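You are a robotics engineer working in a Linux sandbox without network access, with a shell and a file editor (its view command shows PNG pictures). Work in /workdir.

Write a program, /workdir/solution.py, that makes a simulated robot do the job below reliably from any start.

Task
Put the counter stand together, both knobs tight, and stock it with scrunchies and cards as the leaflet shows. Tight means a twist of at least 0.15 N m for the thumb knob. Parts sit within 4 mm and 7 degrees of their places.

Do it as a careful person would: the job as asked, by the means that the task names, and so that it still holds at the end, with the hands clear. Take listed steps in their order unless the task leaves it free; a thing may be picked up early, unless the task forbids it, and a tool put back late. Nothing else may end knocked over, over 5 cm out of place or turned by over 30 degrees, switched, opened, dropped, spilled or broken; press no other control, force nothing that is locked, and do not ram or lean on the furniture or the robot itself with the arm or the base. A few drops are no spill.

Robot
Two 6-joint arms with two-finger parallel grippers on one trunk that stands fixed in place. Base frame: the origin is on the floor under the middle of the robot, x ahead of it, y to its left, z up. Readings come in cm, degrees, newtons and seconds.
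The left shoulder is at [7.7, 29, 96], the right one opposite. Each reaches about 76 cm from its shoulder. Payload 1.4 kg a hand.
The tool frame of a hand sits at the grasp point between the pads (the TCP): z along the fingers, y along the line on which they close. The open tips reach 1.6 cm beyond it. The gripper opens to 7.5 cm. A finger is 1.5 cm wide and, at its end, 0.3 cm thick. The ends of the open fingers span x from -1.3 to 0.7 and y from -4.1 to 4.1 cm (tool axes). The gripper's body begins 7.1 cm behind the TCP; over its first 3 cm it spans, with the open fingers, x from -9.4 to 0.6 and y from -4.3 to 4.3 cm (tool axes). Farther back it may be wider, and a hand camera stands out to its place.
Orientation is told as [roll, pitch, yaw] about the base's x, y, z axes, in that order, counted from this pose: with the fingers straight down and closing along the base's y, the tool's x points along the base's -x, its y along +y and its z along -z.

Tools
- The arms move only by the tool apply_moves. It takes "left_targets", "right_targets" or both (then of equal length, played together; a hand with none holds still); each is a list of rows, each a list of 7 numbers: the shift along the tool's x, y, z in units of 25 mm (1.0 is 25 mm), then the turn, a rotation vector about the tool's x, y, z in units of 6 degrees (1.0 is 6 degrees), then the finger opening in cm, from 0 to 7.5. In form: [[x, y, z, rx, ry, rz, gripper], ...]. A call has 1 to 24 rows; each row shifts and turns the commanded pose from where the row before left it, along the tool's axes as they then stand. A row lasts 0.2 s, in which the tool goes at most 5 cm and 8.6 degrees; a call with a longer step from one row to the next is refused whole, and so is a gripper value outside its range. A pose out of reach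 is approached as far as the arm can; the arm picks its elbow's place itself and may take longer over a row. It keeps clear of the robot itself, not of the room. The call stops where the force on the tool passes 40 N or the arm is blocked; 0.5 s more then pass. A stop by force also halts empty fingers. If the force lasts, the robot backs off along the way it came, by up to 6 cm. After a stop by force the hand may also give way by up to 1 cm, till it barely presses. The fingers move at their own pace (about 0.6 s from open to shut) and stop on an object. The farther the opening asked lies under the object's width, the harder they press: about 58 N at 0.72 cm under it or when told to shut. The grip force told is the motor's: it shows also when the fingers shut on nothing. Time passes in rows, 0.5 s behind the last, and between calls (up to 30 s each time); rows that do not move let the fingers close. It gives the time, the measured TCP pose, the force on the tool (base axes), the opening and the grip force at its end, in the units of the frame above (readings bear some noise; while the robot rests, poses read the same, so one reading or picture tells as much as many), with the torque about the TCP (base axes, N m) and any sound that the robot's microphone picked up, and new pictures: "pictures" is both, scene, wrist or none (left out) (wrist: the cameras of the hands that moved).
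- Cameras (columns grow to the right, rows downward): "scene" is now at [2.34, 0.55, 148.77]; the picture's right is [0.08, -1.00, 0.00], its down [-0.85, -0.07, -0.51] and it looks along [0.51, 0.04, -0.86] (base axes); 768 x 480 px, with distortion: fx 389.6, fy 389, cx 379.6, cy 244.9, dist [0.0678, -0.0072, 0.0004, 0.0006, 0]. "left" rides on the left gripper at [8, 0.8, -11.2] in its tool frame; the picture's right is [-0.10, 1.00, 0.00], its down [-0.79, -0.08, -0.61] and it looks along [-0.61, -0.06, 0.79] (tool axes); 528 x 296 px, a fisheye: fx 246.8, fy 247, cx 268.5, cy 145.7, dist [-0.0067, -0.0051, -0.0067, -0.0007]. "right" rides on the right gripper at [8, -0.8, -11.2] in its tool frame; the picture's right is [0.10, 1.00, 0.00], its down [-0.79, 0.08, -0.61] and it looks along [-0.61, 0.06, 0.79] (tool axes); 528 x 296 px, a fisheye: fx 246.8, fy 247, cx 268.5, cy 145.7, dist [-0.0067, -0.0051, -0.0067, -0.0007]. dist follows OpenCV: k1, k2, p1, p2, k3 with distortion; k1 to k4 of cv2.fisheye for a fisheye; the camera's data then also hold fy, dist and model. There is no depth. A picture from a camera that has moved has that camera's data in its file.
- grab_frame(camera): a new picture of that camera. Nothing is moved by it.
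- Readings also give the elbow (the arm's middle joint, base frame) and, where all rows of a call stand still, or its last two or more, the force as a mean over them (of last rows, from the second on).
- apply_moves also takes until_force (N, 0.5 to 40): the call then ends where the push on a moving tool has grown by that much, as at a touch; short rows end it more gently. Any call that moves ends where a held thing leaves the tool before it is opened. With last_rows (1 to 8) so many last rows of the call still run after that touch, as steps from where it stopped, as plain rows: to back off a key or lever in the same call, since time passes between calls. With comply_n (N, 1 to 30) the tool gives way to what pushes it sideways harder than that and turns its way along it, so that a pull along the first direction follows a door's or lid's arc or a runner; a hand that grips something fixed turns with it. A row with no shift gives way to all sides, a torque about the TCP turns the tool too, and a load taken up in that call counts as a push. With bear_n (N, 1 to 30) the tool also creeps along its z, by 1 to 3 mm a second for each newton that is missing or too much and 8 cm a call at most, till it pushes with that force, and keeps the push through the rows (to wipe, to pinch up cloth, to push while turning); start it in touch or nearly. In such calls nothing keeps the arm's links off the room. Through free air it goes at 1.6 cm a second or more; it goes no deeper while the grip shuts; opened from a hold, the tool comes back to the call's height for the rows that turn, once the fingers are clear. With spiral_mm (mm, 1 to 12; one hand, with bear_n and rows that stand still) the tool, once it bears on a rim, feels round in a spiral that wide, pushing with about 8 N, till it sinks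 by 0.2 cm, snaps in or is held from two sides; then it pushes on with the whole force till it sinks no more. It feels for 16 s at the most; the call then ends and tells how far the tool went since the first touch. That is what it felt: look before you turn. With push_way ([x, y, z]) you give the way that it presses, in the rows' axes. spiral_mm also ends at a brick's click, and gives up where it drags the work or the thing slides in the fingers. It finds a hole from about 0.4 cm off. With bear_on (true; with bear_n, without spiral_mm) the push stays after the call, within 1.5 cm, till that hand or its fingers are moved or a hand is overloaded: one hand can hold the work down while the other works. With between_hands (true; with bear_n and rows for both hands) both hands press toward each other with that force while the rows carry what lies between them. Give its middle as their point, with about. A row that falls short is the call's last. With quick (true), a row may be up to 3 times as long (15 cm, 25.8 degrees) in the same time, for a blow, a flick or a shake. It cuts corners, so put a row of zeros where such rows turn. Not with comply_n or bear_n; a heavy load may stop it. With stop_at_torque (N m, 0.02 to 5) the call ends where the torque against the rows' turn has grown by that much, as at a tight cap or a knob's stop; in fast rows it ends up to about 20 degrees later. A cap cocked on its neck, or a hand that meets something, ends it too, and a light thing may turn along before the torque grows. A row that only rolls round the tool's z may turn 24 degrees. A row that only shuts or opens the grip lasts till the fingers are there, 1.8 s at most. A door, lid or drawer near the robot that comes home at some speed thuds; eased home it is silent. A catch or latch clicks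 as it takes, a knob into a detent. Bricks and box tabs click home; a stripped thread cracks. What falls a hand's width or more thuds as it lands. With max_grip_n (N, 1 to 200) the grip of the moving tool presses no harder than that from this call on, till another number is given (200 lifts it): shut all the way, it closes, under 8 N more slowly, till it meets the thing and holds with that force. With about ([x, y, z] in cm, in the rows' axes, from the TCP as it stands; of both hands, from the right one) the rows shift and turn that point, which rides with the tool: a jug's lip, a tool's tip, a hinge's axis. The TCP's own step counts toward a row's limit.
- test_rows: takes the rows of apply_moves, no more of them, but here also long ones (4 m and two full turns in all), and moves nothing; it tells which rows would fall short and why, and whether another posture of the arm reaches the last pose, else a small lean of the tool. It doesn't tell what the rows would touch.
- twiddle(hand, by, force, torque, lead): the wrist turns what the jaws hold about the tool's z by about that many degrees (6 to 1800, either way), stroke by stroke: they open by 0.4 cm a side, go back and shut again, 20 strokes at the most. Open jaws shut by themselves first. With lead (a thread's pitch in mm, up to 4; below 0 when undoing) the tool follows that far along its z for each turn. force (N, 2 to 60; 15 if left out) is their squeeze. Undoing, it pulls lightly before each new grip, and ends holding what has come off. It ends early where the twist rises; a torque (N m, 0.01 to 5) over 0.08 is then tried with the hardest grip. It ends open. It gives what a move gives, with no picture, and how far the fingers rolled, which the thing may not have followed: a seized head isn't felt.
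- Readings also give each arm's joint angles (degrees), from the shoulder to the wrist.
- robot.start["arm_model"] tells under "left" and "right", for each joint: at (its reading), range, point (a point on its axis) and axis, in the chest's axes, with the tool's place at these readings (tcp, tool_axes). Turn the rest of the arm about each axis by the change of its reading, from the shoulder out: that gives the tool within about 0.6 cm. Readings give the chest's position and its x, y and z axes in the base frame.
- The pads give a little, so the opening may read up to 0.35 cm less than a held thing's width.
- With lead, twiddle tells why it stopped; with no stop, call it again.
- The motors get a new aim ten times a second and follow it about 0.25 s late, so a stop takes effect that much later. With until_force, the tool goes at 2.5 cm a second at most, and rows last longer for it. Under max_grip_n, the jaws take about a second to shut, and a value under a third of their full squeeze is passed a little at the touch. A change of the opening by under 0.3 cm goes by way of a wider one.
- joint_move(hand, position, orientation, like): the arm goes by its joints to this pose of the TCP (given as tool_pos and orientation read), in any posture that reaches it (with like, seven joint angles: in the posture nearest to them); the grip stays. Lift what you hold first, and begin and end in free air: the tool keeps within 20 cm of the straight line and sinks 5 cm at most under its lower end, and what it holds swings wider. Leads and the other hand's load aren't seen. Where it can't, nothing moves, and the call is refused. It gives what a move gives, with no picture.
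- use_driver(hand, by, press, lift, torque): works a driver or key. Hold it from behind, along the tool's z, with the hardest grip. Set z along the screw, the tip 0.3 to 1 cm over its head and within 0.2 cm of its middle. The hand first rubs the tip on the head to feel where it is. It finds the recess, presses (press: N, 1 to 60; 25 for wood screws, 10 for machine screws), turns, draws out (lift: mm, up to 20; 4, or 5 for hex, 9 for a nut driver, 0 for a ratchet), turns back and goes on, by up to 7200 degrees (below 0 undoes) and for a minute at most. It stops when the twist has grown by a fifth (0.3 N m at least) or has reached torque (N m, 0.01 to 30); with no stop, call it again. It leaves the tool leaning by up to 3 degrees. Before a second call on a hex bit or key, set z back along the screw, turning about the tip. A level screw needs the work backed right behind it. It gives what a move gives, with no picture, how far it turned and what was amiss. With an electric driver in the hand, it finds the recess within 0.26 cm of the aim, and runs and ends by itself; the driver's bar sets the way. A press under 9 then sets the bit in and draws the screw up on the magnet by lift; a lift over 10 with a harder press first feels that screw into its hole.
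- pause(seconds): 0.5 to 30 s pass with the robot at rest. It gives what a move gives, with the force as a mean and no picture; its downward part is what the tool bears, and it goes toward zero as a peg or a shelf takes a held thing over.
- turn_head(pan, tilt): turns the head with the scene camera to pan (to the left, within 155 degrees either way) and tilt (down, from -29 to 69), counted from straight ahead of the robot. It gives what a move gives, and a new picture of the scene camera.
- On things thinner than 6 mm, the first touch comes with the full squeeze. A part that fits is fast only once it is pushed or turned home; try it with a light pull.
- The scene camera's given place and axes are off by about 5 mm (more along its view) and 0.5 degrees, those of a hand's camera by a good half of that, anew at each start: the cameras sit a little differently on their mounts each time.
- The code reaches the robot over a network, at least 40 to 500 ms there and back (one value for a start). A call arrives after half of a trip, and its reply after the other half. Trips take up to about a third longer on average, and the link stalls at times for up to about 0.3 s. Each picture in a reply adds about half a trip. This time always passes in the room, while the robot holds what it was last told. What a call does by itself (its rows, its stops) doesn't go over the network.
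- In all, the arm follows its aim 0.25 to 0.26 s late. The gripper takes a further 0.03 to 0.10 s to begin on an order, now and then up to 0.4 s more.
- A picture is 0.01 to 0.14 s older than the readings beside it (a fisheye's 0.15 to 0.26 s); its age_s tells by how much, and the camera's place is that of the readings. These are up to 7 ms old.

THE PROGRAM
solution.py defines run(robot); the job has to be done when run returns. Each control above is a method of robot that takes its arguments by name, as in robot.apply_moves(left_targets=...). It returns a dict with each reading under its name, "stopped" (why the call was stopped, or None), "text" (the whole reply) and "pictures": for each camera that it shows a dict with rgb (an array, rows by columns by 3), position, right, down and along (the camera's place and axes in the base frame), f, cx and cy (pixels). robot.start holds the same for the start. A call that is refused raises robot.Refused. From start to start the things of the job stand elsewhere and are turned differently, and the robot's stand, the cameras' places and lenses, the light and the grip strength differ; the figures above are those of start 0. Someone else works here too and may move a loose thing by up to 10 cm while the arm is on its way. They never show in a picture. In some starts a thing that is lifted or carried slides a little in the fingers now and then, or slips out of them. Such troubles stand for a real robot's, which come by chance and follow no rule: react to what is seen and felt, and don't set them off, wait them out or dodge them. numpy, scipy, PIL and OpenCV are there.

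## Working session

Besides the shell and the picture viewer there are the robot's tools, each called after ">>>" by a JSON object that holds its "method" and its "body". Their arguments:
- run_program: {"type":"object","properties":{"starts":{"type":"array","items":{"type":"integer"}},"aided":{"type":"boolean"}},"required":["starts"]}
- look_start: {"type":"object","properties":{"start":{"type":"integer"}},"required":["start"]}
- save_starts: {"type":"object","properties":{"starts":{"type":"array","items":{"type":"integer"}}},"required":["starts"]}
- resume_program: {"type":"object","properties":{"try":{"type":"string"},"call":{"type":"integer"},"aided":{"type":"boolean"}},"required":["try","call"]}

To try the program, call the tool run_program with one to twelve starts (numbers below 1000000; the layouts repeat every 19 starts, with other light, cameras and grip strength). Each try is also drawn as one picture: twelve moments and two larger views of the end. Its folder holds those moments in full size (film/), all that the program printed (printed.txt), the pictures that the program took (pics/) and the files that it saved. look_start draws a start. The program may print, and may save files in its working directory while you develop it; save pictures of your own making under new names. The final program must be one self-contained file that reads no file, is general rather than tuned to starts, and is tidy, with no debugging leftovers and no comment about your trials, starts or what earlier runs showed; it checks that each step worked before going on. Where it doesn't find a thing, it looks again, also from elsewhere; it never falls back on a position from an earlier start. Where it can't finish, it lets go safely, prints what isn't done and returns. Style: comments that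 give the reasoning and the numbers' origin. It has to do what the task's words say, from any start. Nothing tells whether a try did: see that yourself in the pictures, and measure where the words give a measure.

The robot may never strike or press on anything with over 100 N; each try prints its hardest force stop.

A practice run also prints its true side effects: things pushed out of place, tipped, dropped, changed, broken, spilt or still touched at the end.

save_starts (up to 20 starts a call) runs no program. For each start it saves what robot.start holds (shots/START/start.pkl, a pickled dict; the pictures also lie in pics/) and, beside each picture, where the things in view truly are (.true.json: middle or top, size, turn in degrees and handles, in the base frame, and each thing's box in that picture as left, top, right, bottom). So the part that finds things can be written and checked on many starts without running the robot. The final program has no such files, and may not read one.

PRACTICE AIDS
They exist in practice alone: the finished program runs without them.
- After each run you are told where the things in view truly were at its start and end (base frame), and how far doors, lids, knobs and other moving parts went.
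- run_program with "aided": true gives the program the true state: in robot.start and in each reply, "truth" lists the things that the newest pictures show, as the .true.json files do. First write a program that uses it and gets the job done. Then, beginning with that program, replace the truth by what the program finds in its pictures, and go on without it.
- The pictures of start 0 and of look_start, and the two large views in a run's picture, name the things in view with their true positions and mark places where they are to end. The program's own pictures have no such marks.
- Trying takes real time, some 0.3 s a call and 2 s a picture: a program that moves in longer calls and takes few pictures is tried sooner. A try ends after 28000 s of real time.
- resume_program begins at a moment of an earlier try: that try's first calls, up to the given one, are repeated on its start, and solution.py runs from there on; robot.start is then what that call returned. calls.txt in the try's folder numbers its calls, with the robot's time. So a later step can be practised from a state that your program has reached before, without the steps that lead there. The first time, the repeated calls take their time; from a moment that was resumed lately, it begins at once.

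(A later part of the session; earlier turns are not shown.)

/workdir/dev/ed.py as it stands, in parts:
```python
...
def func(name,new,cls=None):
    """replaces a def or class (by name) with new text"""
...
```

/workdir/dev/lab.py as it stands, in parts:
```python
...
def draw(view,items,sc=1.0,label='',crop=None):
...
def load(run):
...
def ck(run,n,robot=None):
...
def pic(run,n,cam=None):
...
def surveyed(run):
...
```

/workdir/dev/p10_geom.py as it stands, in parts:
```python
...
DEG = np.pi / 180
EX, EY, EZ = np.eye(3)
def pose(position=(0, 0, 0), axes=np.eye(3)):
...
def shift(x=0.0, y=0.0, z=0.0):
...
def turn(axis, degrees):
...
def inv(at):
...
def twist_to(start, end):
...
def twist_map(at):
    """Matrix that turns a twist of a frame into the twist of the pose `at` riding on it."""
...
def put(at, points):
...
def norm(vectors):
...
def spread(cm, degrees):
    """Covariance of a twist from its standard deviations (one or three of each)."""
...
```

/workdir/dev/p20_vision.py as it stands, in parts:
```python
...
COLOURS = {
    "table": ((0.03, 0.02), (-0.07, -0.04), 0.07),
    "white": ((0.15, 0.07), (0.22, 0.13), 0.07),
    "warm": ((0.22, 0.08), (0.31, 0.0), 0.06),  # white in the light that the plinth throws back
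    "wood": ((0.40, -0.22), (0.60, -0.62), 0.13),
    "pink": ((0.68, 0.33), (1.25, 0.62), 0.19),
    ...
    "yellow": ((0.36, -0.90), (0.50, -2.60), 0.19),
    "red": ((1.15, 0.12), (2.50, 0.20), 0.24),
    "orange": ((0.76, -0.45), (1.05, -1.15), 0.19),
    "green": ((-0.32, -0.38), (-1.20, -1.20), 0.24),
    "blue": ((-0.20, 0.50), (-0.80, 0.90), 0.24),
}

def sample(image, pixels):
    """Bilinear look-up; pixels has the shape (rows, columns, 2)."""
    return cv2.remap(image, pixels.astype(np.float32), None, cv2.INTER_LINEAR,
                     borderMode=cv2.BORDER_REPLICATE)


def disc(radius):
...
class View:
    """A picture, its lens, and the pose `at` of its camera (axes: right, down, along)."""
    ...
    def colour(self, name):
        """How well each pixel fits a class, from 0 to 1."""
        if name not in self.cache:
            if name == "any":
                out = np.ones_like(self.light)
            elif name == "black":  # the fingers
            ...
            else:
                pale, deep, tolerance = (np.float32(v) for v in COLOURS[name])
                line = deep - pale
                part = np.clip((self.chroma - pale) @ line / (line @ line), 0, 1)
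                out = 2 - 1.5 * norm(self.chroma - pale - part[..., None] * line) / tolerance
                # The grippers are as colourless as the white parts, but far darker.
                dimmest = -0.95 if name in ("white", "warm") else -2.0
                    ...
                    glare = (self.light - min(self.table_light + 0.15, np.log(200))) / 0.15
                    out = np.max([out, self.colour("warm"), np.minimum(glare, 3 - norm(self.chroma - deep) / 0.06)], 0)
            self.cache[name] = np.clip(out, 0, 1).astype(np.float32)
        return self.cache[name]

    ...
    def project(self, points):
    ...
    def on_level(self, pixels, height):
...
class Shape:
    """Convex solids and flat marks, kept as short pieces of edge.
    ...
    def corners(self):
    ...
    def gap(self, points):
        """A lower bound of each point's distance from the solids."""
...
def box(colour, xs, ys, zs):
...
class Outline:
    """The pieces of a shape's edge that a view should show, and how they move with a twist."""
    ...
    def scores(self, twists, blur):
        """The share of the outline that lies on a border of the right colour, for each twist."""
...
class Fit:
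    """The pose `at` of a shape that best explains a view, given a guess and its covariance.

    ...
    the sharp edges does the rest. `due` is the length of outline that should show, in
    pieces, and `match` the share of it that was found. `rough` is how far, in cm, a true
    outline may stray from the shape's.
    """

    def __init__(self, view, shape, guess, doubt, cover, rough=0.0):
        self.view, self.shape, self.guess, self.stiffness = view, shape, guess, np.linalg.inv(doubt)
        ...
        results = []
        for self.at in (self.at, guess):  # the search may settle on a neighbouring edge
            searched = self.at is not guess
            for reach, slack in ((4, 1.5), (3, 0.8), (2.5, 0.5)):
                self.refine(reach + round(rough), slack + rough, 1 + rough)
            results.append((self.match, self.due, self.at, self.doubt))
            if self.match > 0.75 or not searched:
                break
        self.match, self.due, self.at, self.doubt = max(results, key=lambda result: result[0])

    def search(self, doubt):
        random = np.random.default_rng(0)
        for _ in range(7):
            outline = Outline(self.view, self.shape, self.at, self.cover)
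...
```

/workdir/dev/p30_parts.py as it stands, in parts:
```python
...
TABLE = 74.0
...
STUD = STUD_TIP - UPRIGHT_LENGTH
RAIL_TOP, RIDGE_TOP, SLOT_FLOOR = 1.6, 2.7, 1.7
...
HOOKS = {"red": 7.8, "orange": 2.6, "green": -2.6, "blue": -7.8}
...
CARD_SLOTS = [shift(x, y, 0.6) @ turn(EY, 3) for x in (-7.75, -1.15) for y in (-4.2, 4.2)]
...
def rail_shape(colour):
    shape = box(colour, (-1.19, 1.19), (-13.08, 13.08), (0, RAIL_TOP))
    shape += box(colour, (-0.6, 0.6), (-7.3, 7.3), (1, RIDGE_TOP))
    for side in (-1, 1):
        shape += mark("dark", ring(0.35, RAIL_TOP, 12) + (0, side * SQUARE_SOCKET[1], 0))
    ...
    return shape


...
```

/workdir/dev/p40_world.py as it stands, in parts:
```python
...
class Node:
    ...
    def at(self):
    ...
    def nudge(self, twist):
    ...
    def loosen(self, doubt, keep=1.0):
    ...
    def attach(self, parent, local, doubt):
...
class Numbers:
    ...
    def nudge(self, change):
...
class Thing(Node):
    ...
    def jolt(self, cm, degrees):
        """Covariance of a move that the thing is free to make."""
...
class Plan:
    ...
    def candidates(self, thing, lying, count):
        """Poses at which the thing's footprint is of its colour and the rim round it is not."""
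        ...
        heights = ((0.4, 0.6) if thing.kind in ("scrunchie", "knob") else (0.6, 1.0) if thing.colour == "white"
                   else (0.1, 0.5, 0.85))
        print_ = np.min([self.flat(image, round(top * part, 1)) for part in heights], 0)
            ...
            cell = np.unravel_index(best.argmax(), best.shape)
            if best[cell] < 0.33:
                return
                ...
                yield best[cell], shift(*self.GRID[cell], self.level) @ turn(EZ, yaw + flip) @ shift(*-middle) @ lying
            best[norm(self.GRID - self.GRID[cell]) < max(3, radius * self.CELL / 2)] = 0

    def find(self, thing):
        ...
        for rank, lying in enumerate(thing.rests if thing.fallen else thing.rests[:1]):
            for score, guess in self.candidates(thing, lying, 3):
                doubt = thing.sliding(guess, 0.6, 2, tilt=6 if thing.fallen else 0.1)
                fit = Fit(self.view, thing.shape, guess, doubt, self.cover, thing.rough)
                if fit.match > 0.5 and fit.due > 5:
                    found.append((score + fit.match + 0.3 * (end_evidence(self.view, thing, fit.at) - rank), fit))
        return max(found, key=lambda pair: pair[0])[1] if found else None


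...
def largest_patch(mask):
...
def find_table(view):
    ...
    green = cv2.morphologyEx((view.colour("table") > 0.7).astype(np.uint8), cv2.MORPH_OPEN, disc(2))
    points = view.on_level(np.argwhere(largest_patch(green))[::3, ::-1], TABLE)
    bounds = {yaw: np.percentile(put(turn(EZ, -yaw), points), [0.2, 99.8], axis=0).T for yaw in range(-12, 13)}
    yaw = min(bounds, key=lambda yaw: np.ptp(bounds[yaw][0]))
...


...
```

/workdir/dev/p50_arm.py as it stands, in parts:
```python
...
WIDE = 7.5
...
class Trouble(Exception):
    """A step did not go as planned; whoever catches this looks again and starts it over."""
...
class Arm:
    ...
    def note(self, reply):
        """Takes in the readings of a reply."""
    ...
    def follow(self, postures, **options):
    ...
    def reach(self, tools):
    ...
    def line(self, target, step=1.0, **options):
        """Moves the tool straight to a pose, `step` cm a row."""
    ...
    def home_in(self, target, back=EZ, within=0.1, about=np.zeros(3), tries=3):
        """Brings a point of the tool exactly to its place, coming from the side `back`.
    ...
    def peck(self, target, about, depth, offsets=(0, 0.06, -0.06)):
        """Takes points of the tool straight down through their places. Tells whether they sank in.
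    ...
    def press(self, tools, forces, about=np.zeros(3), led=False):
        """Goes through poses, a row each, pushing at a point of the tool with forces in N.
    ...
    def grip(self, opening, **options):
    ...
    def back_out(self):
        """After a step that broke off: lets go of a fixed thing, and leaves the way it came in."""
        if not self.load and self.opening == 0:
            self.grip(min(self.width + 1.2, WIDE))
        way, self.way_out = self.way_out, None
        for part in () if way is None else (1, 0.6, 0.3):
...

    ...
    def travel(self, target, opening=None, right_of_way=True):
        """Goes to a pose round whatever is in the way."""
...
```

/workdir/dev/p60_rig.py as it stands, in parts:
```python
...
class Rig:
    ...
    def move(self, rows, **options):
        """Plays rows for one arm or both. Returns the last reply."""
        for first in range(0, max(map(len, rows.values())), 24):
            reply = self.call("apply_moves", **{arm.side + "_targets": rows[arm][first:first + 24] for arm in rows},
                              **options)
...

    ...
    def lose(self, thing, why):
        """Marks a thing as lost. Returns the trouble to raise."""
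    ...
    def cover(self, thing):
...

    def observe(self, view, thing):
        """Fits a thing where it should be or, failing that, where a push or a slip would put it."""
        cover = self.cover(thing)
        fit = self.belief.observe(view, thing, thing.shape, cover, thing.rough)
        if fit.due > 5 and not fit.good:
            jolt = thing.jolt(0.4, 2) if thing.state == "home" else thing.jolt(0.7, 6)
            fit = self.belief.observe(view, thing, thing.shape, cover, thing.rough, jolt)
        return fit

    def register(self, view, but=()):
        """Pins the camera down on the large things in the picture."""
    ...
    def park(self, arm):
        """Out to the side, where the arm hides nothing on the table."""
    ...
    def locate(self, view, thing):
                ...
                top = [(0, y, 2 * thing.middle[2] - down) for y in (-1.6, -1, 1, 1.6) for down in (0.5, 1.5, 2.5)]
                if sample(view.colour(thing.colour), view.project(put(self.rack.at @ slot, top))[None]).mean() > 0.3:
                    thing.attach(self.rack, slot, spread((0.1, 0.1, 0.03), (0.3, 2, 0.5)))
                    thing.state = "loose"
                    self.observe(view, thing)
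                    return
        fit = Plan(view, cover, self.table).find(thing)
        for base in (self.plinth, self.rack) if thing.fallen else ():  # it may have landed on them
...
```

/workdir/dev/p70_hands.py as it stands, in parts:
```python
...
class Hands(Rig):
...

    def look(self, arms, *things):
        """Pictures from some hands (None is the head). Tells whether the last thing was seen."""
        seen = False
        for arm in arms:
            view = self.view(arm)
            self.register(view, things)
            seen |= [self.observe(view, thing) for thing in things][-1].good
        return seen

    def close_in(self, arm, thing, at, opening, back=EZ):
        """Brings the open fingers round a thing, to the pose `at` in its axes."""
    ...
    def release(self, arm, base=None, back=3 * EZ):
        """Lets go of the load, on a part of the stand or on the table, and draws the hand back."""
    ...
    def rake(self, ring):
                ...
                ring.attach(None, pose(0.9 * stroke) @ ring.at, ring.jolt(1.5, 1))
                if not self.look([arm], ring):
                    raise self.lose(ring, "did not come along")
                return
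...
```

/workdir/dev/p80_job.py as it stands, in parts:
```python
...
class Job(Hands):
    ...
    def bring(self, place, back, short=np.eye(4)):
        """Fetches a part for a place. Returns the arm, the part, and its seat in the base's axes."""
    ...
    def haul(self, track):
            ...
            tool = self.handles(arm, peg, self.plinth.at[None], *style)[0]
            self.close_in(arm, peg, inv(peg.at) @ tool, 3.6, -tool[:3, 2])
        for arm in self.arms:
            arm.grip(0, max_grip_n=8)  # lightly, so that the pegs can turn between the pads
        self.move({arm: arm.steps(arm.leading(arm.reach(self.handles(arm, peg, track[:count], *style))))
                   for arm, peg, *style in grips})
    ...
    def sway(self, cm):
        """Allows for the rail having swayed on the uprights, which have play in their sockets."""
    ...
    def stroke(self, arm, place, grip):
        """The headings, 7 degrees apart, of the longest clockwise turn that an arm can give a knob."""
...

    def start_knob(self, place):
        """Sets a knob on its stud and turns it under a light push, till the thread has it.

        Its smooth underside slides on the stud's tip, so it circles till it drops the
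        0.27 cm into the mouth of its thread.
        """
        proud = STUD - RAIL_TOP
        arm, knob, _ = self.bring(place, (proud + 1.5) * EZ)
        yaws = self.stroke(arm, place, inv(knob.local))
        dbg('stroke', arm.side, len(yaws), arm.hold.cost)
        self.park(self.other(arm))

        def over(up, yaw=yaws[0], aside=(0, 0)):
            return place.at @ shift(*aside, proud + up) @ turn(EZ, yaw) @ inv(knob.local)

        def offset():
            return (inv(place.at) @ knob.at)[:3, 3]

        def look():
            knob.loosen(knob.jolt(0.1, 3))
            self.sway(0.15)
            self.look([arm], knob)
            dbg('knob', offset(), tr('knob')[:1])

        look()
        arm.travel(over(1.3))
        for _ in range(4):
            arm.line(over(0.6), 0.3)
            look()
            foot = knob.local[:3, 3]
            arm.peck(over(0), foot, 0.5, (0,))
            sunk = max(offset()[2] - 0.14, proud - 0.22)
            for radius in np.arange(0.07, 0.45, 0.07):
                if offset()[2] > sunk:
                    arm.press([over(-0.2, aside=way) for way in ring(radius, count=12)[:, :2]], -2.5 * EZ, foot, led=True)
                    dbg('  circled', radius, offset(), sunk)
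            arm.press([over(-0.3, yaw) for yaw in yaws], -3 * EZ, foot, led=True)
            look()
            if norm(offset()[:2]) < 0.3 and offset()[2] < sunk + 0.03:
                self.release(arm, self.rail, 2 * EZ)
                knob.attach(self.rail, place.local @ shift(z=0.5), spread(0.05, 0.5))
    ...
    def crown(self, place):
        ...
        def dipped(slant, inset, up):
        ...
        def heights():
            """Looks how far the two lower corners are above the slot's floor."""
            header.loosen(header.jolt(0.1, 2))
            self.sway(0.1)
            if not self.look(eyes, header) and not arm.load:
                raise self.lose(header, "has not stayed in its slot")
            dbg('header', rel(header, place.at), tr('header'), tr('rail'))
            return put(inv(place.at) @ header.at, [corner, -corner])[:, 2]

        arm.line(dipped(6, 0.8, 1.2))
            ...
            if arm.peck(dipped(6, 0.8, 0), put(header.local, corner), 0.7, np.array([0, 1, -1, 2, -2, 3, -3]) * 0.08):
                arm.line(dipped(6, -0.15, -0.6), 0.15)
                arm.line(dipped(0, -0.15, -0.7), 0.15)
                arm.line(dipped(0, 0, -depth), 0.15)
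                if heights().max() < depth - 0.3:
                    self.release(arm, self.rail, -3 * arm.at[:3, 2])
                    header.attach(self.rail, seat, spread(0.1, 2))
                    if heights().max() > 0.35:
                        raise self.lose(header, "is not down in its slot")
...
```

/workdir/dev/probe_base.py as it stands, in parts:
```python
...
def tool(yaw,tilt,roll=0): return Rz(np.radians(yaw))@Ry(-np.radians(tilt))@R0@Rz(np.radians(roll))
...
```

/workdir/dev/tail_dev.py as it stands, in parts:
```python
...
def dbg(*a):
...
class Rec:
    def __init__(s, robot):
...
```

View /tmp/s.png

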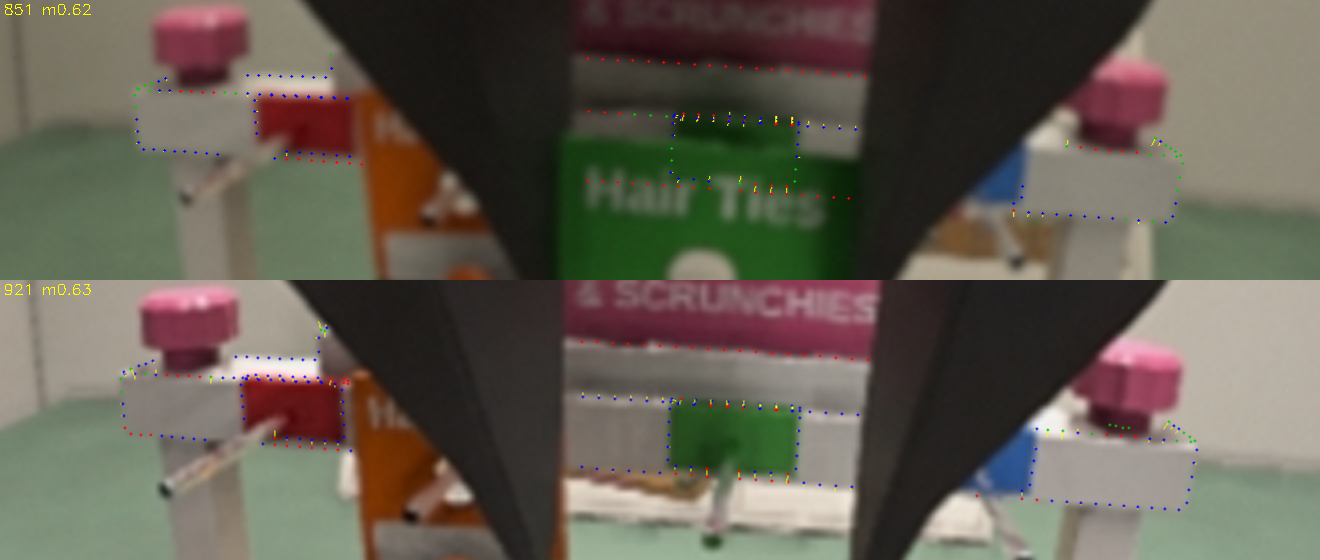

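```bash
cd /workdir/dev && ./E <<'E'
sub('''    shape += box(colour, (-0.6, 0.6), (-7.3, 7.3), (1, RIDGE_TOP))
''','''    x, y, _ = shape.pieces[:, 0].T
    bare = (x > -1) | (abs(y[:, None] - list(HOOKS.values())).min(1) > 1.4)  # edges that no label covers
    shape = Shape(shape.pieces[bare], shape.colours[bare], shape.solids)
    shape += box(colour, (-0.6, 0.6), (-7.3, 7.3), (1, RIDGE_TOP))
''')
sub('"wood": ((0.40, -0.22), (0.60, -0.62), 0.13)','"wood": ((0.33, -0.23), (0.61, -0.62), 0.14)')
sub("else (0.1, 0.5, 0.85))","else (0.18, 0.5, 0.85))")
sub('''    points = view.on_level(np.argwhere(largest_patch(green))[::3, ::-1], TABLE)
''','''    green &= largest_patch(cv2.dilate(green, disc(15)))  # things may cut the green in two
    points = view.on_level(np.argwhere(green)[::3, ::-1], TABLE)
''')
sub("max(3, radius * self.CELL / 2)","radius * self.CELL / 2")
sub("if best[cell] < 0.33:","if best[cell] < 0.28:")
sub("self.candidates(thing, lying, 3)","self.candidates(thing, lying, 4)")
sub("                if fit.match > 0.5 and fit.due > 5:\n","                if fit.match > 0.5 and fit.due > 5 and self.cover.gap(put(fit.at, [thing.middle]))[0] > 0:\n")
func('observe','''
    def observe(self, view, node, shape, cover, rough=0.0, jolt=None, content=0.5):
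        """Fits the node's shape in the view and, if it is there, learns from that.

        `jolt` is the covariance of a move that the node may have made unnoticed. It is tried
        where the match falls short of `content`, and believed where it matches clearly better.
        """
        view.at, guess = view.camera.at, node.at
        rates = node.rates() - twist_map(inv(view.at) @ guess) @ view.camera.rates()
        # Blur and shading shift a whole outline by some tenths of a millimetre, and swell it
        # by as much, which looks like being nearer.
        size, eye = norm(np.ptp(shape.corners(), axis=0)), np.r_[(inv(guess) @ view.at)[:3, 3], 0, 0, 0]
        bias = 0.001 * norm(eye) + rough / 3
        doubt = (rates @ self.doubt @ rates.T + spread(bias, 1.5 * bias / size / DEG)
                 + np.outer(eye, eye) * (0.004 * norm(eye) / size) ** 2)
        fit = Fit(view, shape, guess, doubt, cover, rough)
        if jolt is not None and fit.due > 5 and not (fit.good and fit.match > content):
            other = Fit(view, shape, guess, doubt + jolt, cover, rough)
            if other.good and (other.match > fit.match + 0.1 or not fit.good):
                fit, doubt = other, doubt + jolt
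                node.loosen(jolt)
        if fit.good:
            gain = self.doubt @ rates.T @ fit.stiffness
            self.doubt -= gain @ (doubt - fit.doubt) @ gain.T
            self.doubt = (self.doubt + self.doubt.T) / 2
            for each, slot in self.nodes:
                each.nudge(gain[slot] @ twist_to(guess, fit.at))
            view.at = view.camera.at
        return fit
''','Filter')
sub('''        self.match, self.due, self.at, self.doubt = max(results, key=lambda result: result[0])
''','''        self.match, self.due, self.at, self.doubt = max(results, key=lambda result: result[0])
        away = twist_to(guess, self.at)
        self.surprise = away @ self.stiffness @ away
        self.good = self.due > 5 and self.match > 0.5 and self.surprise < 30
''')
func('observe','''
    def observe(self, view, thing):
        """Fits a thing where it should be or, failing that, where a push or a slip would put it.

        A held thing that has slid along its length still matches with its sides, so more is asked of it.
        """
        cm, degrees, content = {"held": (0.9, 6, 0.88), "home": (0.4, 2, 0.5)}.get(thing.state, (0.7, 6, 0.5))
        return self.belief.observe(view, thing, thing.shape, self.cover(thing), thing.rough, thing.jolt(cm, degrees), content)
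''','Rig')
func('look','''
    def look(self, arms, *things):
        """Pictures from some hands (None is the head). Tells whether the last thing is there; None if it is hidden."""
        fits = []
        for arm in arms:
            view = self.view(arm)
            self.register(view, things)
            fits.append([self.observe(view, thing) for thing in things][-1])
        return any(fit.good for fit in fits) if max(fit.due for fit in fits) > 5 else None
''','Hands')
func('close_in','''
    def close_in(self, arm, thing, at, opening, back=EZ, right_of_way=True):
        """Brings the open fingers round a thing, to the pose `at` in its axes."""
        arm.travel(pose(4 * back) @ thing.at @ at, opening, right_of_way)
        arm.way_out = 4 * back
        for _ in range(3):
            before = thing.centre
            there = self.look([arm], thing)
            if not there and thing.state == "loose":  # a card seen edge on is there if its rack is
                there = self.look([arm, None], thing.parent or thing)
                if there is False:
                    raise self.lose(thing.parent or thing, "is not where it was")
            if norm((pose(2 * back) @ thing.at @ at - arm.at)[:3, 3]) < 0.4 and norm(thing.centre - before) < 0.3:
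                break
            arm.line(pose(3 * back) @ thing.at @ at)
            arm.home_in(pose(2 * back) @ thing.at @ at, back, within=0.15)
        arm.line(thing.at @ at, 0.6)
''')
sub('''3.6, -tool[:3, 2])
        for arm in self.arms:
            arm.grip(0, max_grip_n=8)  # lightly, so that the pegs can turn between the pads
''','''3.6, -tool[:3, 2], right_of_way=arm is self.left)
        for arm, peg, *_ in grips:
            arm.grip(0, max_grip_n=8)  # lightly, so that the pegs can turn between the pads
            if abs(arm.width - 1.6) > 0.6:
                raise self.lose(peg, "is not in its socket")
''')
sub('''        for first in range(0, max(map(len, rows.values())), 24):
''','''        count = max(map(len, rows.values()))
        rows = {arm: some + [[0] * 6 + some[-1][6:]] * (count - len(some)) for arm, some in rows.items()}
        for first in range(0, count, 24):
''')
sub('''        """After a step that broke off: lets go of a fixed thing, and leaves the way it came in."""
        if not self.load and self.opening == 0:
            self.grip(min(self.width + 1.2, WIDE))
''','''        """After a step that broke off: both hands let go of fixed things, and this one leaves the way it came in."""
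        for arm in self.rig.arms:
            if not arm.load and arm.opening == 0:
                arm.grip(min(arm.width + 1.2, WIDE))
''')
func('start_knob','''
    def start_knob(self, place):
        """Sets a knob on its stud, turns it under a light push, and tries with a pull whether the thread has it."""
        proud = STUD - RAIL_TOP
        arm, knob, _ = self.bring(place, (proud + 1.5) * EZ)
        yaws = self.stroke(arm, place, inv(knob.local))
        dbg('stroke', arm.side, len(yaws), arm.hold.cost)
        self.park(self.other(arm))

        def over(up, yaw=yaws[0]):
            return place.at @ shift(z=proud + up) @ turn(EZ, yaw) @ inv(knob.local)

        def look():
            knob.loosen(knob.jolt(0.05, 2))
            self.sway(0.15)
            self.look([arm], knob)
            dbg('knob', (inv(place.at) @ knob.at)[:3, 3])

        def comes_along(yaw):
            """Lifts the knob 0.6 cm off the stud's tip, and looks whether that end of the rail has come up too."""
            arm.line(over(0.6, yaw), 0.15)
            rise = 0.25 * np.array([0, 0, 1, 1 / place.local[1, 3], 0, 0])
            doubt = np.outer(rise, rise) + spread((0.2, 0.2, 0.05), 0.6)
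            fit = Fit(self.view(arm), self.rail.shape, self.rail.at, doubt, self.cover(self.rail))
            dbg('knob', (inv(fit.at @ place.local) @ knob.at)[:3, 3], 'pulled', (inv(place.at) @ knob.at)[2, 3], fit.match)
            return (inv(fit.at @ place.local) @ knob.at)[2, 3] < proud + 0.2

        look()
        arm.travel(over(1.3))
        arm.line(over(0.6), 0.3)
        for attempt in range(4):
            if not attempt or not comes_along(yaws[0]):
                look()
                arm.peck(over(0), knob.local[:3, 3], 0.5, (0,))
            arm.press([over(-0.3, yaw) for yaw in yaws], -3 * EZ, knob.local[:3, 3], led=True)
            look()
            if comes_along(yaws[-1]):
                arm.press([over(up, yaws[-1]) for up in (0.3, 0, -0.3, -0.3)], -2 * EZ, knob.local[:3, 3], led=True)
                arm.press([arm.at] * 2, 0 * EZ)
                self.release(arm, self.rail, 2 * EZ)
                knob.attach(self.rail, place.local @ shift(z=0.5), spread(0.05, 0.5))
                return
            arm.follow(arm.reach(np.array([over(0.3, yaw) for yaw in yaws[::-1]])))
        raise Trouble(f"the {place.name} does not take the thread")
''')
sub('''            """Looks how far the two lower corners are above the slot's floor."""''','''            """Looks how far the two lower corners are from the slot's floor."""''')
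sub('''            return put(inv(place.at) @ header.at, [corner, -corner])[:, 2]
''','''            return norm(put(inv(place.at) @ header.at, [corner, -corner])[:, ::2])
''')
sub('''            if not self.look(eyes, header) and not arm.load:''','''            if self.look(eyes, header) is False and not arm.load:''')
sub('''                arm.line(dipped(6, -0.15, -0.6), 0.15)
                arm.line(dipped(0, -0.15, -0.7), 0.15)
                arm.line(dipped(0, 0, -depth), 0.15)
                if heights().max() < depth - 0.3:
''','''                # A light push keeps the corner on the slot's floor, however the joints stray.
                way = [(6, inset) for inset in np.linspace(0.8, -0.15, 7)] + [(slant, -0.15) for slant in range(5, -1, -1)]
                arm.press([dipped(*step, -depth) for step in way + [(0, 0)] * 2], -2 * EZ, led=True)
                arm.press([arm.at] * 2, -0.5 * EZ)
                if heights().max() < 0.45:
''')
sub('''                    if heights().max() > 0.35:''','''                    if heights().max() > 0.45:''')
sub('''        if not self.look([arm], ring):
            raise self.lose(ring, "is not on its post")''','''        if self.look([arm], ring) is False:
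            raise self.lose(ring, "is not on its post")''')
E
cat > a_.py <<'E'
from lab import *
run,n='036_start26',921
L,obs=load(run); c=max(int(f.split('ck')[-1][:-4]) for f in glob.glob(f'/workdir/runs/{run}/ck*') if int(f.split('ck')[-1][:-4])<n); k=ck(run,c)
for n in (921,923,933,948):
    b=[b for b in obs if b['n']==n and 'green' in b['name']][-1]
    v=View(pic(run,n)); v.at=b['view']
    o=[e[3] for e in L if e[0]<n and isinstance(e[3],dict) and 'left_tool_pos' in e[3]][-1]
    for a in k.arms: a.note(o)
    t=[t for t in k.things if t.colour=='green'][0]; t.state='held'; v.camera=k.right.camera
    t.attach(k.right.tool,k.right.camera.local@inv(b['view'])@b['at'],spread(.1,1)); l=t.local
    f=k.observe(v,t); print(f.match,twist_to(l,t.local))
E
python3 a_.py; OMP_NUM_THREADS=1 timeout 500 python3 t_survey.py '023_*' '036_*' 2>&1 | tail -18 | cut -c1-200
```

```text
0.7239828339507194 [ 0.    0.   -0.01 -0.    0.   -0.  ]
0.7446313242332828 [ 0.    0.   -0.01  0.    0.   -0.  ]
0.7543171911630787 [ 0.01 -0.02 -0.01 -0.    0.    0.  ]
0.7259584058483034 [ 0. -0.  0. -0.  0.  0.]
023_start0 4.5 [] pl10 ra10 he10 ca7 ca8 ca8 ca7 ra8 up10 up10 sc10 sc10 sc10 sc10 sc10 sc10 kn8 kn10 po10 po10
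023_start1 4.1 [] pl9 ra10 he10 ca8 ca6 ca7 ca8 ra8 up10 up10 sc10 sc10 sc10 sc10 sc10 sc10 kn10 kn8 po10 po10
023_start10 3.9 [] pl10 ra9 he9 ca8 ca8 ca8 ca7 ra8 up10 up10 sc10 sc10 sc10 sc10 sc10 sc10 kn10 kn10 po10 po9
036_start19 4.2 [] pl10 ra10 he10 ca7 ca7 ca8 ca7 ra8 up10 up10 sc10 sc10 sc10 sc10 sc10 sc10 kn8 kn10 po10 po10
036_start20 4.0 [] pl9 ra9 he9 ca8 ca6 ca8 ca7 ra7 up10 up10 sc10 sc10 sc10 sc10 sc10 sc10 kn10 kn10 po10 po9
036_start21 4.0 [] pl9 ra10 he9 ca7 ca6 ca8 ca7 ra8 up10 up10 sc10 sc10 sc10 sc10 sc10 sc10 kn10 kn10 po10 po10
036_start28 4.4 [] pl9 ra9 he10 ca7 ca8 ca8 ca7 ra8 up10 up10 sc10 sc10 sc10 sc10 sc10 sc10 kn7 kn10 po10 po9
036_start29 3.9 [] pl10 ra9 he10 ca8 ca8 ca8 ca8 ra8 up10 up10 sc10 sc10 sc10 sc10 sc10 sc10 kn10 kn10 po9 po9
036_start30 3.7 [] pl9 ra10 he9 ca7 ca7 ca8 ca6 ra8 up10 up10 sc10 sc10 sc10 sc10 sc10 sc10 kn7 kn8 po10 po10
023_start16 4.3 [] pl9 ra8 he10 ca8 ca8 ca8 ca8 ra8 up10 up10 sc10 sc10 sc10 sc10 sc10 sc10 kn9 kn8 po10 po9
023_start17 4.2 [] pl9 ra10 he10 ca7 ca7 ca7 ca7 ra7 up10 up10 sc10 sc10 sc10 sc10 sc10 sc10 kn10 kn10 po9 po8
023_start7 4.1 [] pl9 ra10 he10 ca8 ca8 ca8 ca7 ra8 up10 up10 sc10 sc10 sc10 sc10 sc10 sc10 kn9 kn9 po9 po10
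036_start22 3.9 [] pl9 ra9 he10 ca7 ca8 ca8 ca7 ra8 up10 up10 sc10 sc10 sc10 sc10 sc10 sc10 kn10 kn10 po10 po10
036_start23 3.8 [] pl9 ra10 he9 ca7 ca8 ca7 ca7 ra7 up10 up10 sc10 sc10 sc10 sc10 sc10 sc10 kn10 kn10 po10 po10
036_start24 4.2 [] pl9 ra8 he10 ca7 ca8 ca8 ca8 ra9 up10 up10 sc10 sc10 sc10 sc10 sc10 sc10 kn10 kn10 po10 po10
036_start25 4.8 ['blue card'] pl9 ra10 he7 ca6 ca8 ca8 ra9 up10 up10 sc10 sc10 sc10 sc10 sc9 sc10 kn10 kn10 po10 po9
036_start26 4.3 [] pl9 ra10 he10 ca7 ca7 ca8 ca7 ra9 up10 up10 sc10 sc10 sc10 sc10 sc10 sc10 kn8 kn9 po10 po10
036_start27 3.8 [] pl9 ra9 he10 ca8 ca9 ca8 ca8 ra9 up10 up10 sc10 sc10 sc10 sc10 sc10 sc10 kn10 kn10 po10 po10
```

```bash
cd /workdir/dev && cat >> a_.py <<'E'
cov=k.cover(t)
for d in np.arange(0,2.5,.3):
    g=t.at@shift(z=-d); f=Fit(v,t.shape,g,t.jolt(.1,2)+spread(.03,.3),cov); o=Outline(v,t.shape,t.at,cov)
    print(round(d,1),round(f.match,2),round(f.due),[o.scores(np.array([[0,0,-d,0,0,0]]),b).round(2)[0] for b in(1.5,3,6)],twist_to(t.at,f.at))
f=Fit(v,t.shape,t.at,t.jolt(.9,6)+spread(.03,.3),cov); print(f.match,twist_to(t.at,f.at))
r,v=surveyed('036_start25')
c=v.project(r.rack.centre)
a=draw(v,[(t.shape,t.at,(255,0,0)) for t in r.things if t.state!='lost'],3,'',crop=(c,130,110))
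v.rgb=np.dstack([v.colour(c) for c in('red','green','blue')])*255
cv2.imwrite('/tmp/s.png',np.hstack([a,draw(v,[],3,'',crop=(c,130,110))]))
for s in CARD_SLOTS:
    top = [(0, y, 8.5 - down) for y in (-1.6, -1, 1, 1.6) for down in (0.5, 1.5, 2.5)]
    print(np.median(sample(v.chroma,v.project(put(r.rack.at@s,top))[None])[0],0))
E
python3 a_.py | tail -14
```

```text
0.0 0.74 101 [np.float64(0.45), np.float64(0.48), np.float64(0.42)] [-0.01 -0.    0.   -0.    0.   -0.  ]
0.3 0.76 106 [np.float64(0.4), np.float64(0.44), np.float64(0.41)] [ 0.12  0.   -0.18  0.   -0.02  0.  ]
0.6 0.7 101 [np.float64(0.34), np.float64(0.36), np.float64(0.39)] [ 0.1   0.   -0.54  0.   -0.01 -0.  ]
0.9 0.72 106 [np.float64(0.36), np.float64(0.35), np.float64(0.36)] [ 0.08  0.   -0.91  0.   -0.01 -0.  ]
1.2 0.71 115 [np.float64(0.37), np.float64(0.39), np.float64(0.35)] [-0.44  0.01 -1.46  0.    0.06  0.  ]
1.5 0.93 145 [np.float64(0.4), np.float64(0.4), np.float64(0.37)] [ 0.14  0.01 -2.04  0.   -0.03 -0.  ]
1.8 0.98 145 [np.float64(0.46), np.float64(0.41), np.float64(0.41)] [ 0.19  0.01 -2.09  0.   -0.03  0.  ]
2.1 0.98 145 [np.float64(0.45), np.float64(0.41), np.float64(0.38)] [ 0.23  0.01 -2.13  0.   -0.03  0.  ]
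2.4 0.98 145 [np.float64(0.32), np.float64(0.31), np.float64(0.25)] [ 0.26  0.01 -2.16  0.   -0.03  0.  ]
0.7403746418011855 [-0.02 -0.    0.   -0.    0.    0.  ]
[-0.33 -0.46]
[ 0.7  -0.52]
[ 1.06 -0.14]
[0.12 0.35]
```

View /tmp/s.png

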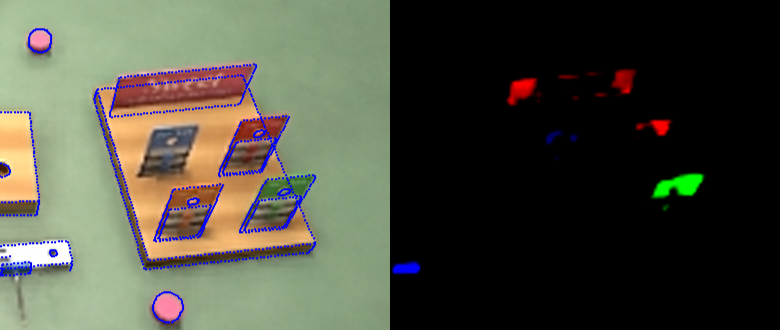

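```bash
cd /workdir/dev && ./E <<'E'
sub("def __init__(self, view, shape, guess, doubt, cover, rough=0.0):","def __init__(self, view, shape, guess, doubt, cover, rough=0.0, starts=()):")
sub('''        for self.at in (self.at, guess):  # the search may settle on a neighbouring edge
            searched = self.at is not guess
''','''        # The search may settle on a neighbouring edge, so the guess itself gets its chance too.
        for self.at in [self.at] * (self.at is not guess) + [guess, *starts]:
''')
sub('''            results.append((self.match, self.due, self.at, self.doubt))
            if self.match > 0.75 or not searched:
                break
        self.match, self.due, self.at, self.doubt = max(results, key=lambda result: result[0])
''','''            results.append((self.due * (2 * self.match - 1), self.match, self.due, self.at, self.doubt))
            if self.match > 0.75 and not starts:
                break
        self.evidence, self.match, self.due, self.at, self.doubt = max(results, key=lambda result: result[0])
''')
sub('''    pieces, and `match` the share of it that was found. `rough` is how far, in cm, a true
    outline may stray from the shape's.
''','''    pieces, `match` the share of it that was found, and `evidence` the found less the missing.
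    `rough` is how far, in cm, a true outline may stray from the shape's. `starts` are
    further poses to try.
''')
sub("rough=0.0, jolt=None, content=0.5):","rough=0.0, jolt=None, starts=()):")
sub('''        `jolt` is the covariance of a move that the node may have made unnoticed. It is tried
        where the match falls short of `content`, and believed where it matches clearly better.
''','''        `jolt` is the covariance of a move that the node may have made unnoticed, perhaps to one
        of `starts`. It is believed only where that matches clearly better.
''')
sub('''not (fit.good and fit.match > content):
            other = Fit(view, shape, guess, doubt + jolt, cover, rough)
            if other.good and (other.match > fit.match + 0.1 or not fit.good):
''','''(not fit.good or starts and fit.due - fit.evidence > 8):
            other = Fit(view, shape, guess, doubt + jolt, cover, rough, starts)
            if other.good and (not fit.good or other.evidence > fit.evidence + 10 and other.match > fit.match + 0.05):
''')
func('observe','''
    def observe(self, view, thing):
        """Fits a thing where it should be or, failing that, where a push or a slip would put it."""
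        jolt = thing.jolt(0.4, 2) if thing.state == "home" else thing.jolt(0.8, 6)
        # What has slid down in the fingers still matches with its sides; only its ends tell.
        slid = [shift(z=-cm) @ thing.at for cm in np.arange(0.45, 3, 0.45) if thing.state == "held"]
        return self.belief.observe(view, thing, thing.shape, self.cover(thing), thing.rough, jolt, slid)
''','Rig')
sub('"red": ((1.15, 0.12), (2.50, 0.20), 0.24)','"red": ((1.10, 0.0), (2.50, 0.20), 0.26)')
sub('"blue": ((-0.20, 0.50), (-0.80, 0.90), 0.24)','"blue": ((-0.05, 0.42), (-0.80, 0.90), 0.24)')
sub('''                if sample(view.colour(thing.colour), view.project(put(self.rack.at @ slot, top))[None]).mean() > 0.3:
                    thing.attach(self.rack, slot, spread((0.1, 0.1, 0.03), (0.3, 2, 0.5)))
                    thing.state = "loose"
                    self.observe(view, thing)
                    return
''','''                hue = np.median(sample(view.chroma, view.project(put(self.rack.at @ slot, top))[None])[0], 0)
                if thing.kind == "header" or thing.colour == min(HOOKS, key=lambda colour: off_colour(hue, colour)):
                    thing.attach(self.rack, slot, spread((0.1, 0.1, 0.03), (0.3, 2, 0.5)))
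                    if self.observe(view, thing).match > (0.5 if thing.fallen else 0.2):
                        thing.state = "loose"
                        return
''')
sub('''                pale, deep, tolerance = (np.float32(v) for v in COLOURS[name])
                line = deep - pale
                part = np.clip((self.chroma - pale) @ line / (line @ line), 0, 1)
                out = 2 - 1.5 * norm(self.chroma - pale - part[..., None] * line) / tolerance
''','''                out = 2 - 1.5 * off_colour(self.chroma, name)
''')
sub('''                    out = np.max([out, self.colour("warm"), np.minimum(glare, 3 - norm(self.chroma - deep) / 0.06)], 0)
''','''                    glare = np.minimum(glare, 3 - norm(self.chroma - np.float32(COLOURS[name][1])) / 0.06)
                    out = np.max([out, self.colour("warm"), glare], 0)
''')
sub('''def sample(image, pixels):''','''def off_colour(chroma, name):
    """How far colours are from a class, in units of its tolerance."""
    pale, deep, tolerance = (np.float32(value) for value in COLOURS[name])
    line = deep - pale
    part = np.clip((chroma - pale) @ line / (line @ line), 0, 1)
    return norm(chroma - pale - part[..., None] * line) / tolerance


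def sample(image, pixels):''')
E
cat > t_held.py <<'E'
from lab import *
from multiprocessing import Pool
def one(run):
    L,obs=load(run); cks=sorted(int(f.split('ck')[-1][:-4]) for f in glob.glob(f'/workdir/runs/{run}/ck*')); out=[]; cnt=0; T=0; lastc=None
    for b in obs:
        n=b['n']
        if b['cam']=='scene' or n<cks[0] or b['name'] in('fingers','wood plinth','wood rack'): continue
        o=[e[3] for e in L if e[0]<n and isinstance(e[3],dict) and 'left_tool_pos' in e[3]][-1]
        side=[s for s in('left','right') if o[s+'_grip_force']>3]
        c=max(c for c in cks if c<n)
        if not side: continue
        if c!=lastc: k=ck(run,c); lastc=c; kind=next(p for p in k.places if not p.done) if any(not p.done for p in k.places) else None
        if kind is None or b['name']!=f'{kind.colour} {kind.kind}' or b is not [x for x in obs if x['n']==n][-1]: continue
        for a in k.arms: a.note(o)
        t=[t for t in k.things if str(t)==b['name'] and t.state in('loose','held')]
        if not t: continue
        t=t[0]; t.state='held'; v=View(pic(run,n)); v.camera=getattr(k,b['cam']).camera; arm=getattr(k,side[0])
        t.attach(arm.tool,inv(arm.at)@v.camera.at@inv(b['view'])@b['at'],spread(.05,.5)); t.loosen(t.jolt(.1,2)); l=t.local
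        t0=time.time(); f=k.observe(v,t); T+=time.time()-t0; cnt+=1; d=twist_to(l,t.local)
        if norm(d[:3])>.3 or not f.good: out.append(f"{n}{b['cam'][0]}:{t.kind[:4]} {b['match']:.2f}>{f.match:.2f} {norm(d[:3]):.1f}")
    return run[-2:],cnt,round(T/max(cnt,1),2),'; '.join(out)
if __name__=='__main__':
    with Pool(2) as p:
        for o in p.map(one,[d.split('/')[-1] for d in sorted(glob.glob('/workdir/runs/'+sys.argv[1]))]): print(*o)
E
OMP_NUM_THREADS=1 timeout 550 python3 t_held.py '036*' 2>&1 | tail -14 | cut -c1-420
```

```text
"""

The above exception was the direct cause of the following exception:

Traceback (most recent call last):
  File "/workdir/dev/t_held.py", line 24, in <module>
    for o in p.map(one,[d.split('/')[-1] for d in sorted(glob.glob('/workdir/runs/'+sys.argv[1]))]): print(*o)
             ~~~~~^^^^^^^^^^^^^^^^^^^^^^^^^^^^^^^^^^^^^^^^^^^^^^^^^^^^^^^^^^^^^^^^^^^^^^^^^^^^^^^^^
ValueError: max() iterable argument is empty
```

>>> {"method": "save_starts", "body": {"starts": [100,101,102,103,104,105,106,107,108,109,110,111,112,113,114,115,116,117,118,119]}}

```text
shots/100: start.pkl, pics/000_scene.true.json, pics/000_right.true.json, pics/000_left.true.json
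shots/101: start.pkl, pics/000_scene.true.json, pics/000_right.true.json, pics/000_left.true.json
shots/102: start.pkl, pics/000_scene.true.json, pics/000_right.true.json, pics/000_left.true.json
shots/103: start.pkl, pics/000_scene.true.json, pics/000_right.true.json, pics/000_left.true.json
shots/104: start.pkl, pics/000_scene.true.json, pics/000_right.true.json, pics/000_left.true.json
shots/105: start.pkl, pics/000_scene.true.json, pics/000_right.true.json, pics/000_left.true.json
shots/106: start.pkl, pics/000_scene.true.json, pics/000_right.true.json, pics/000_left.true.json
shots/107: start.pkl, pics/000_scene.true.json, pics/000_right.true.json, pics/000_left.true.json
shots/108: start.pkl, pics/000_scene.true.json, pics/000_right.true.json, pics/000_left.true.json
shots/109: start.pkl, pics/000_scene.true.json, pics/000_right.true.json, pics/000_left.true.json
shots/110: start.pkl, pics/000_scene.true.json, pics/000_right.true.json, pics/000_left.true.json
shots/111: start.pkl, pics/000_scene.true.json, pics/000_right.true.json, pics/000_left.true.json
shots/112: start.pkl, pics/000_scene.true.json, pics/000_right.true.json, pics/000_left.true.json
shots/113: start.pkl, pics/000_scene.true.json, pics/000_right.true.json, pics/000_left.true.json
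shots/114: start.pkl, pics/000_scene.true.json, pics/000_right.true.json, pics/000_left.true.json
shots/115: start.pkl, pics/000_scene.true.json, pics/000_right.true.json, pics/000_left.true.json
shots/116: start.pkl, pics/000_scene.true.json, pics/000_right.true.json, pics/000_left.true.json
shots/117: start.pkl, pics/000_scene.true.json, pics/000_right.true.json, pics/000_left.true.json
shots/118: start.pkl, pics/000_scene.true.json, pics/000_right.true.json, pics/000_left.true.json
shots/119: start.pkl, pics/000_scene.true.json, pics/000_right.true.json, pics/000_left.true.json
```

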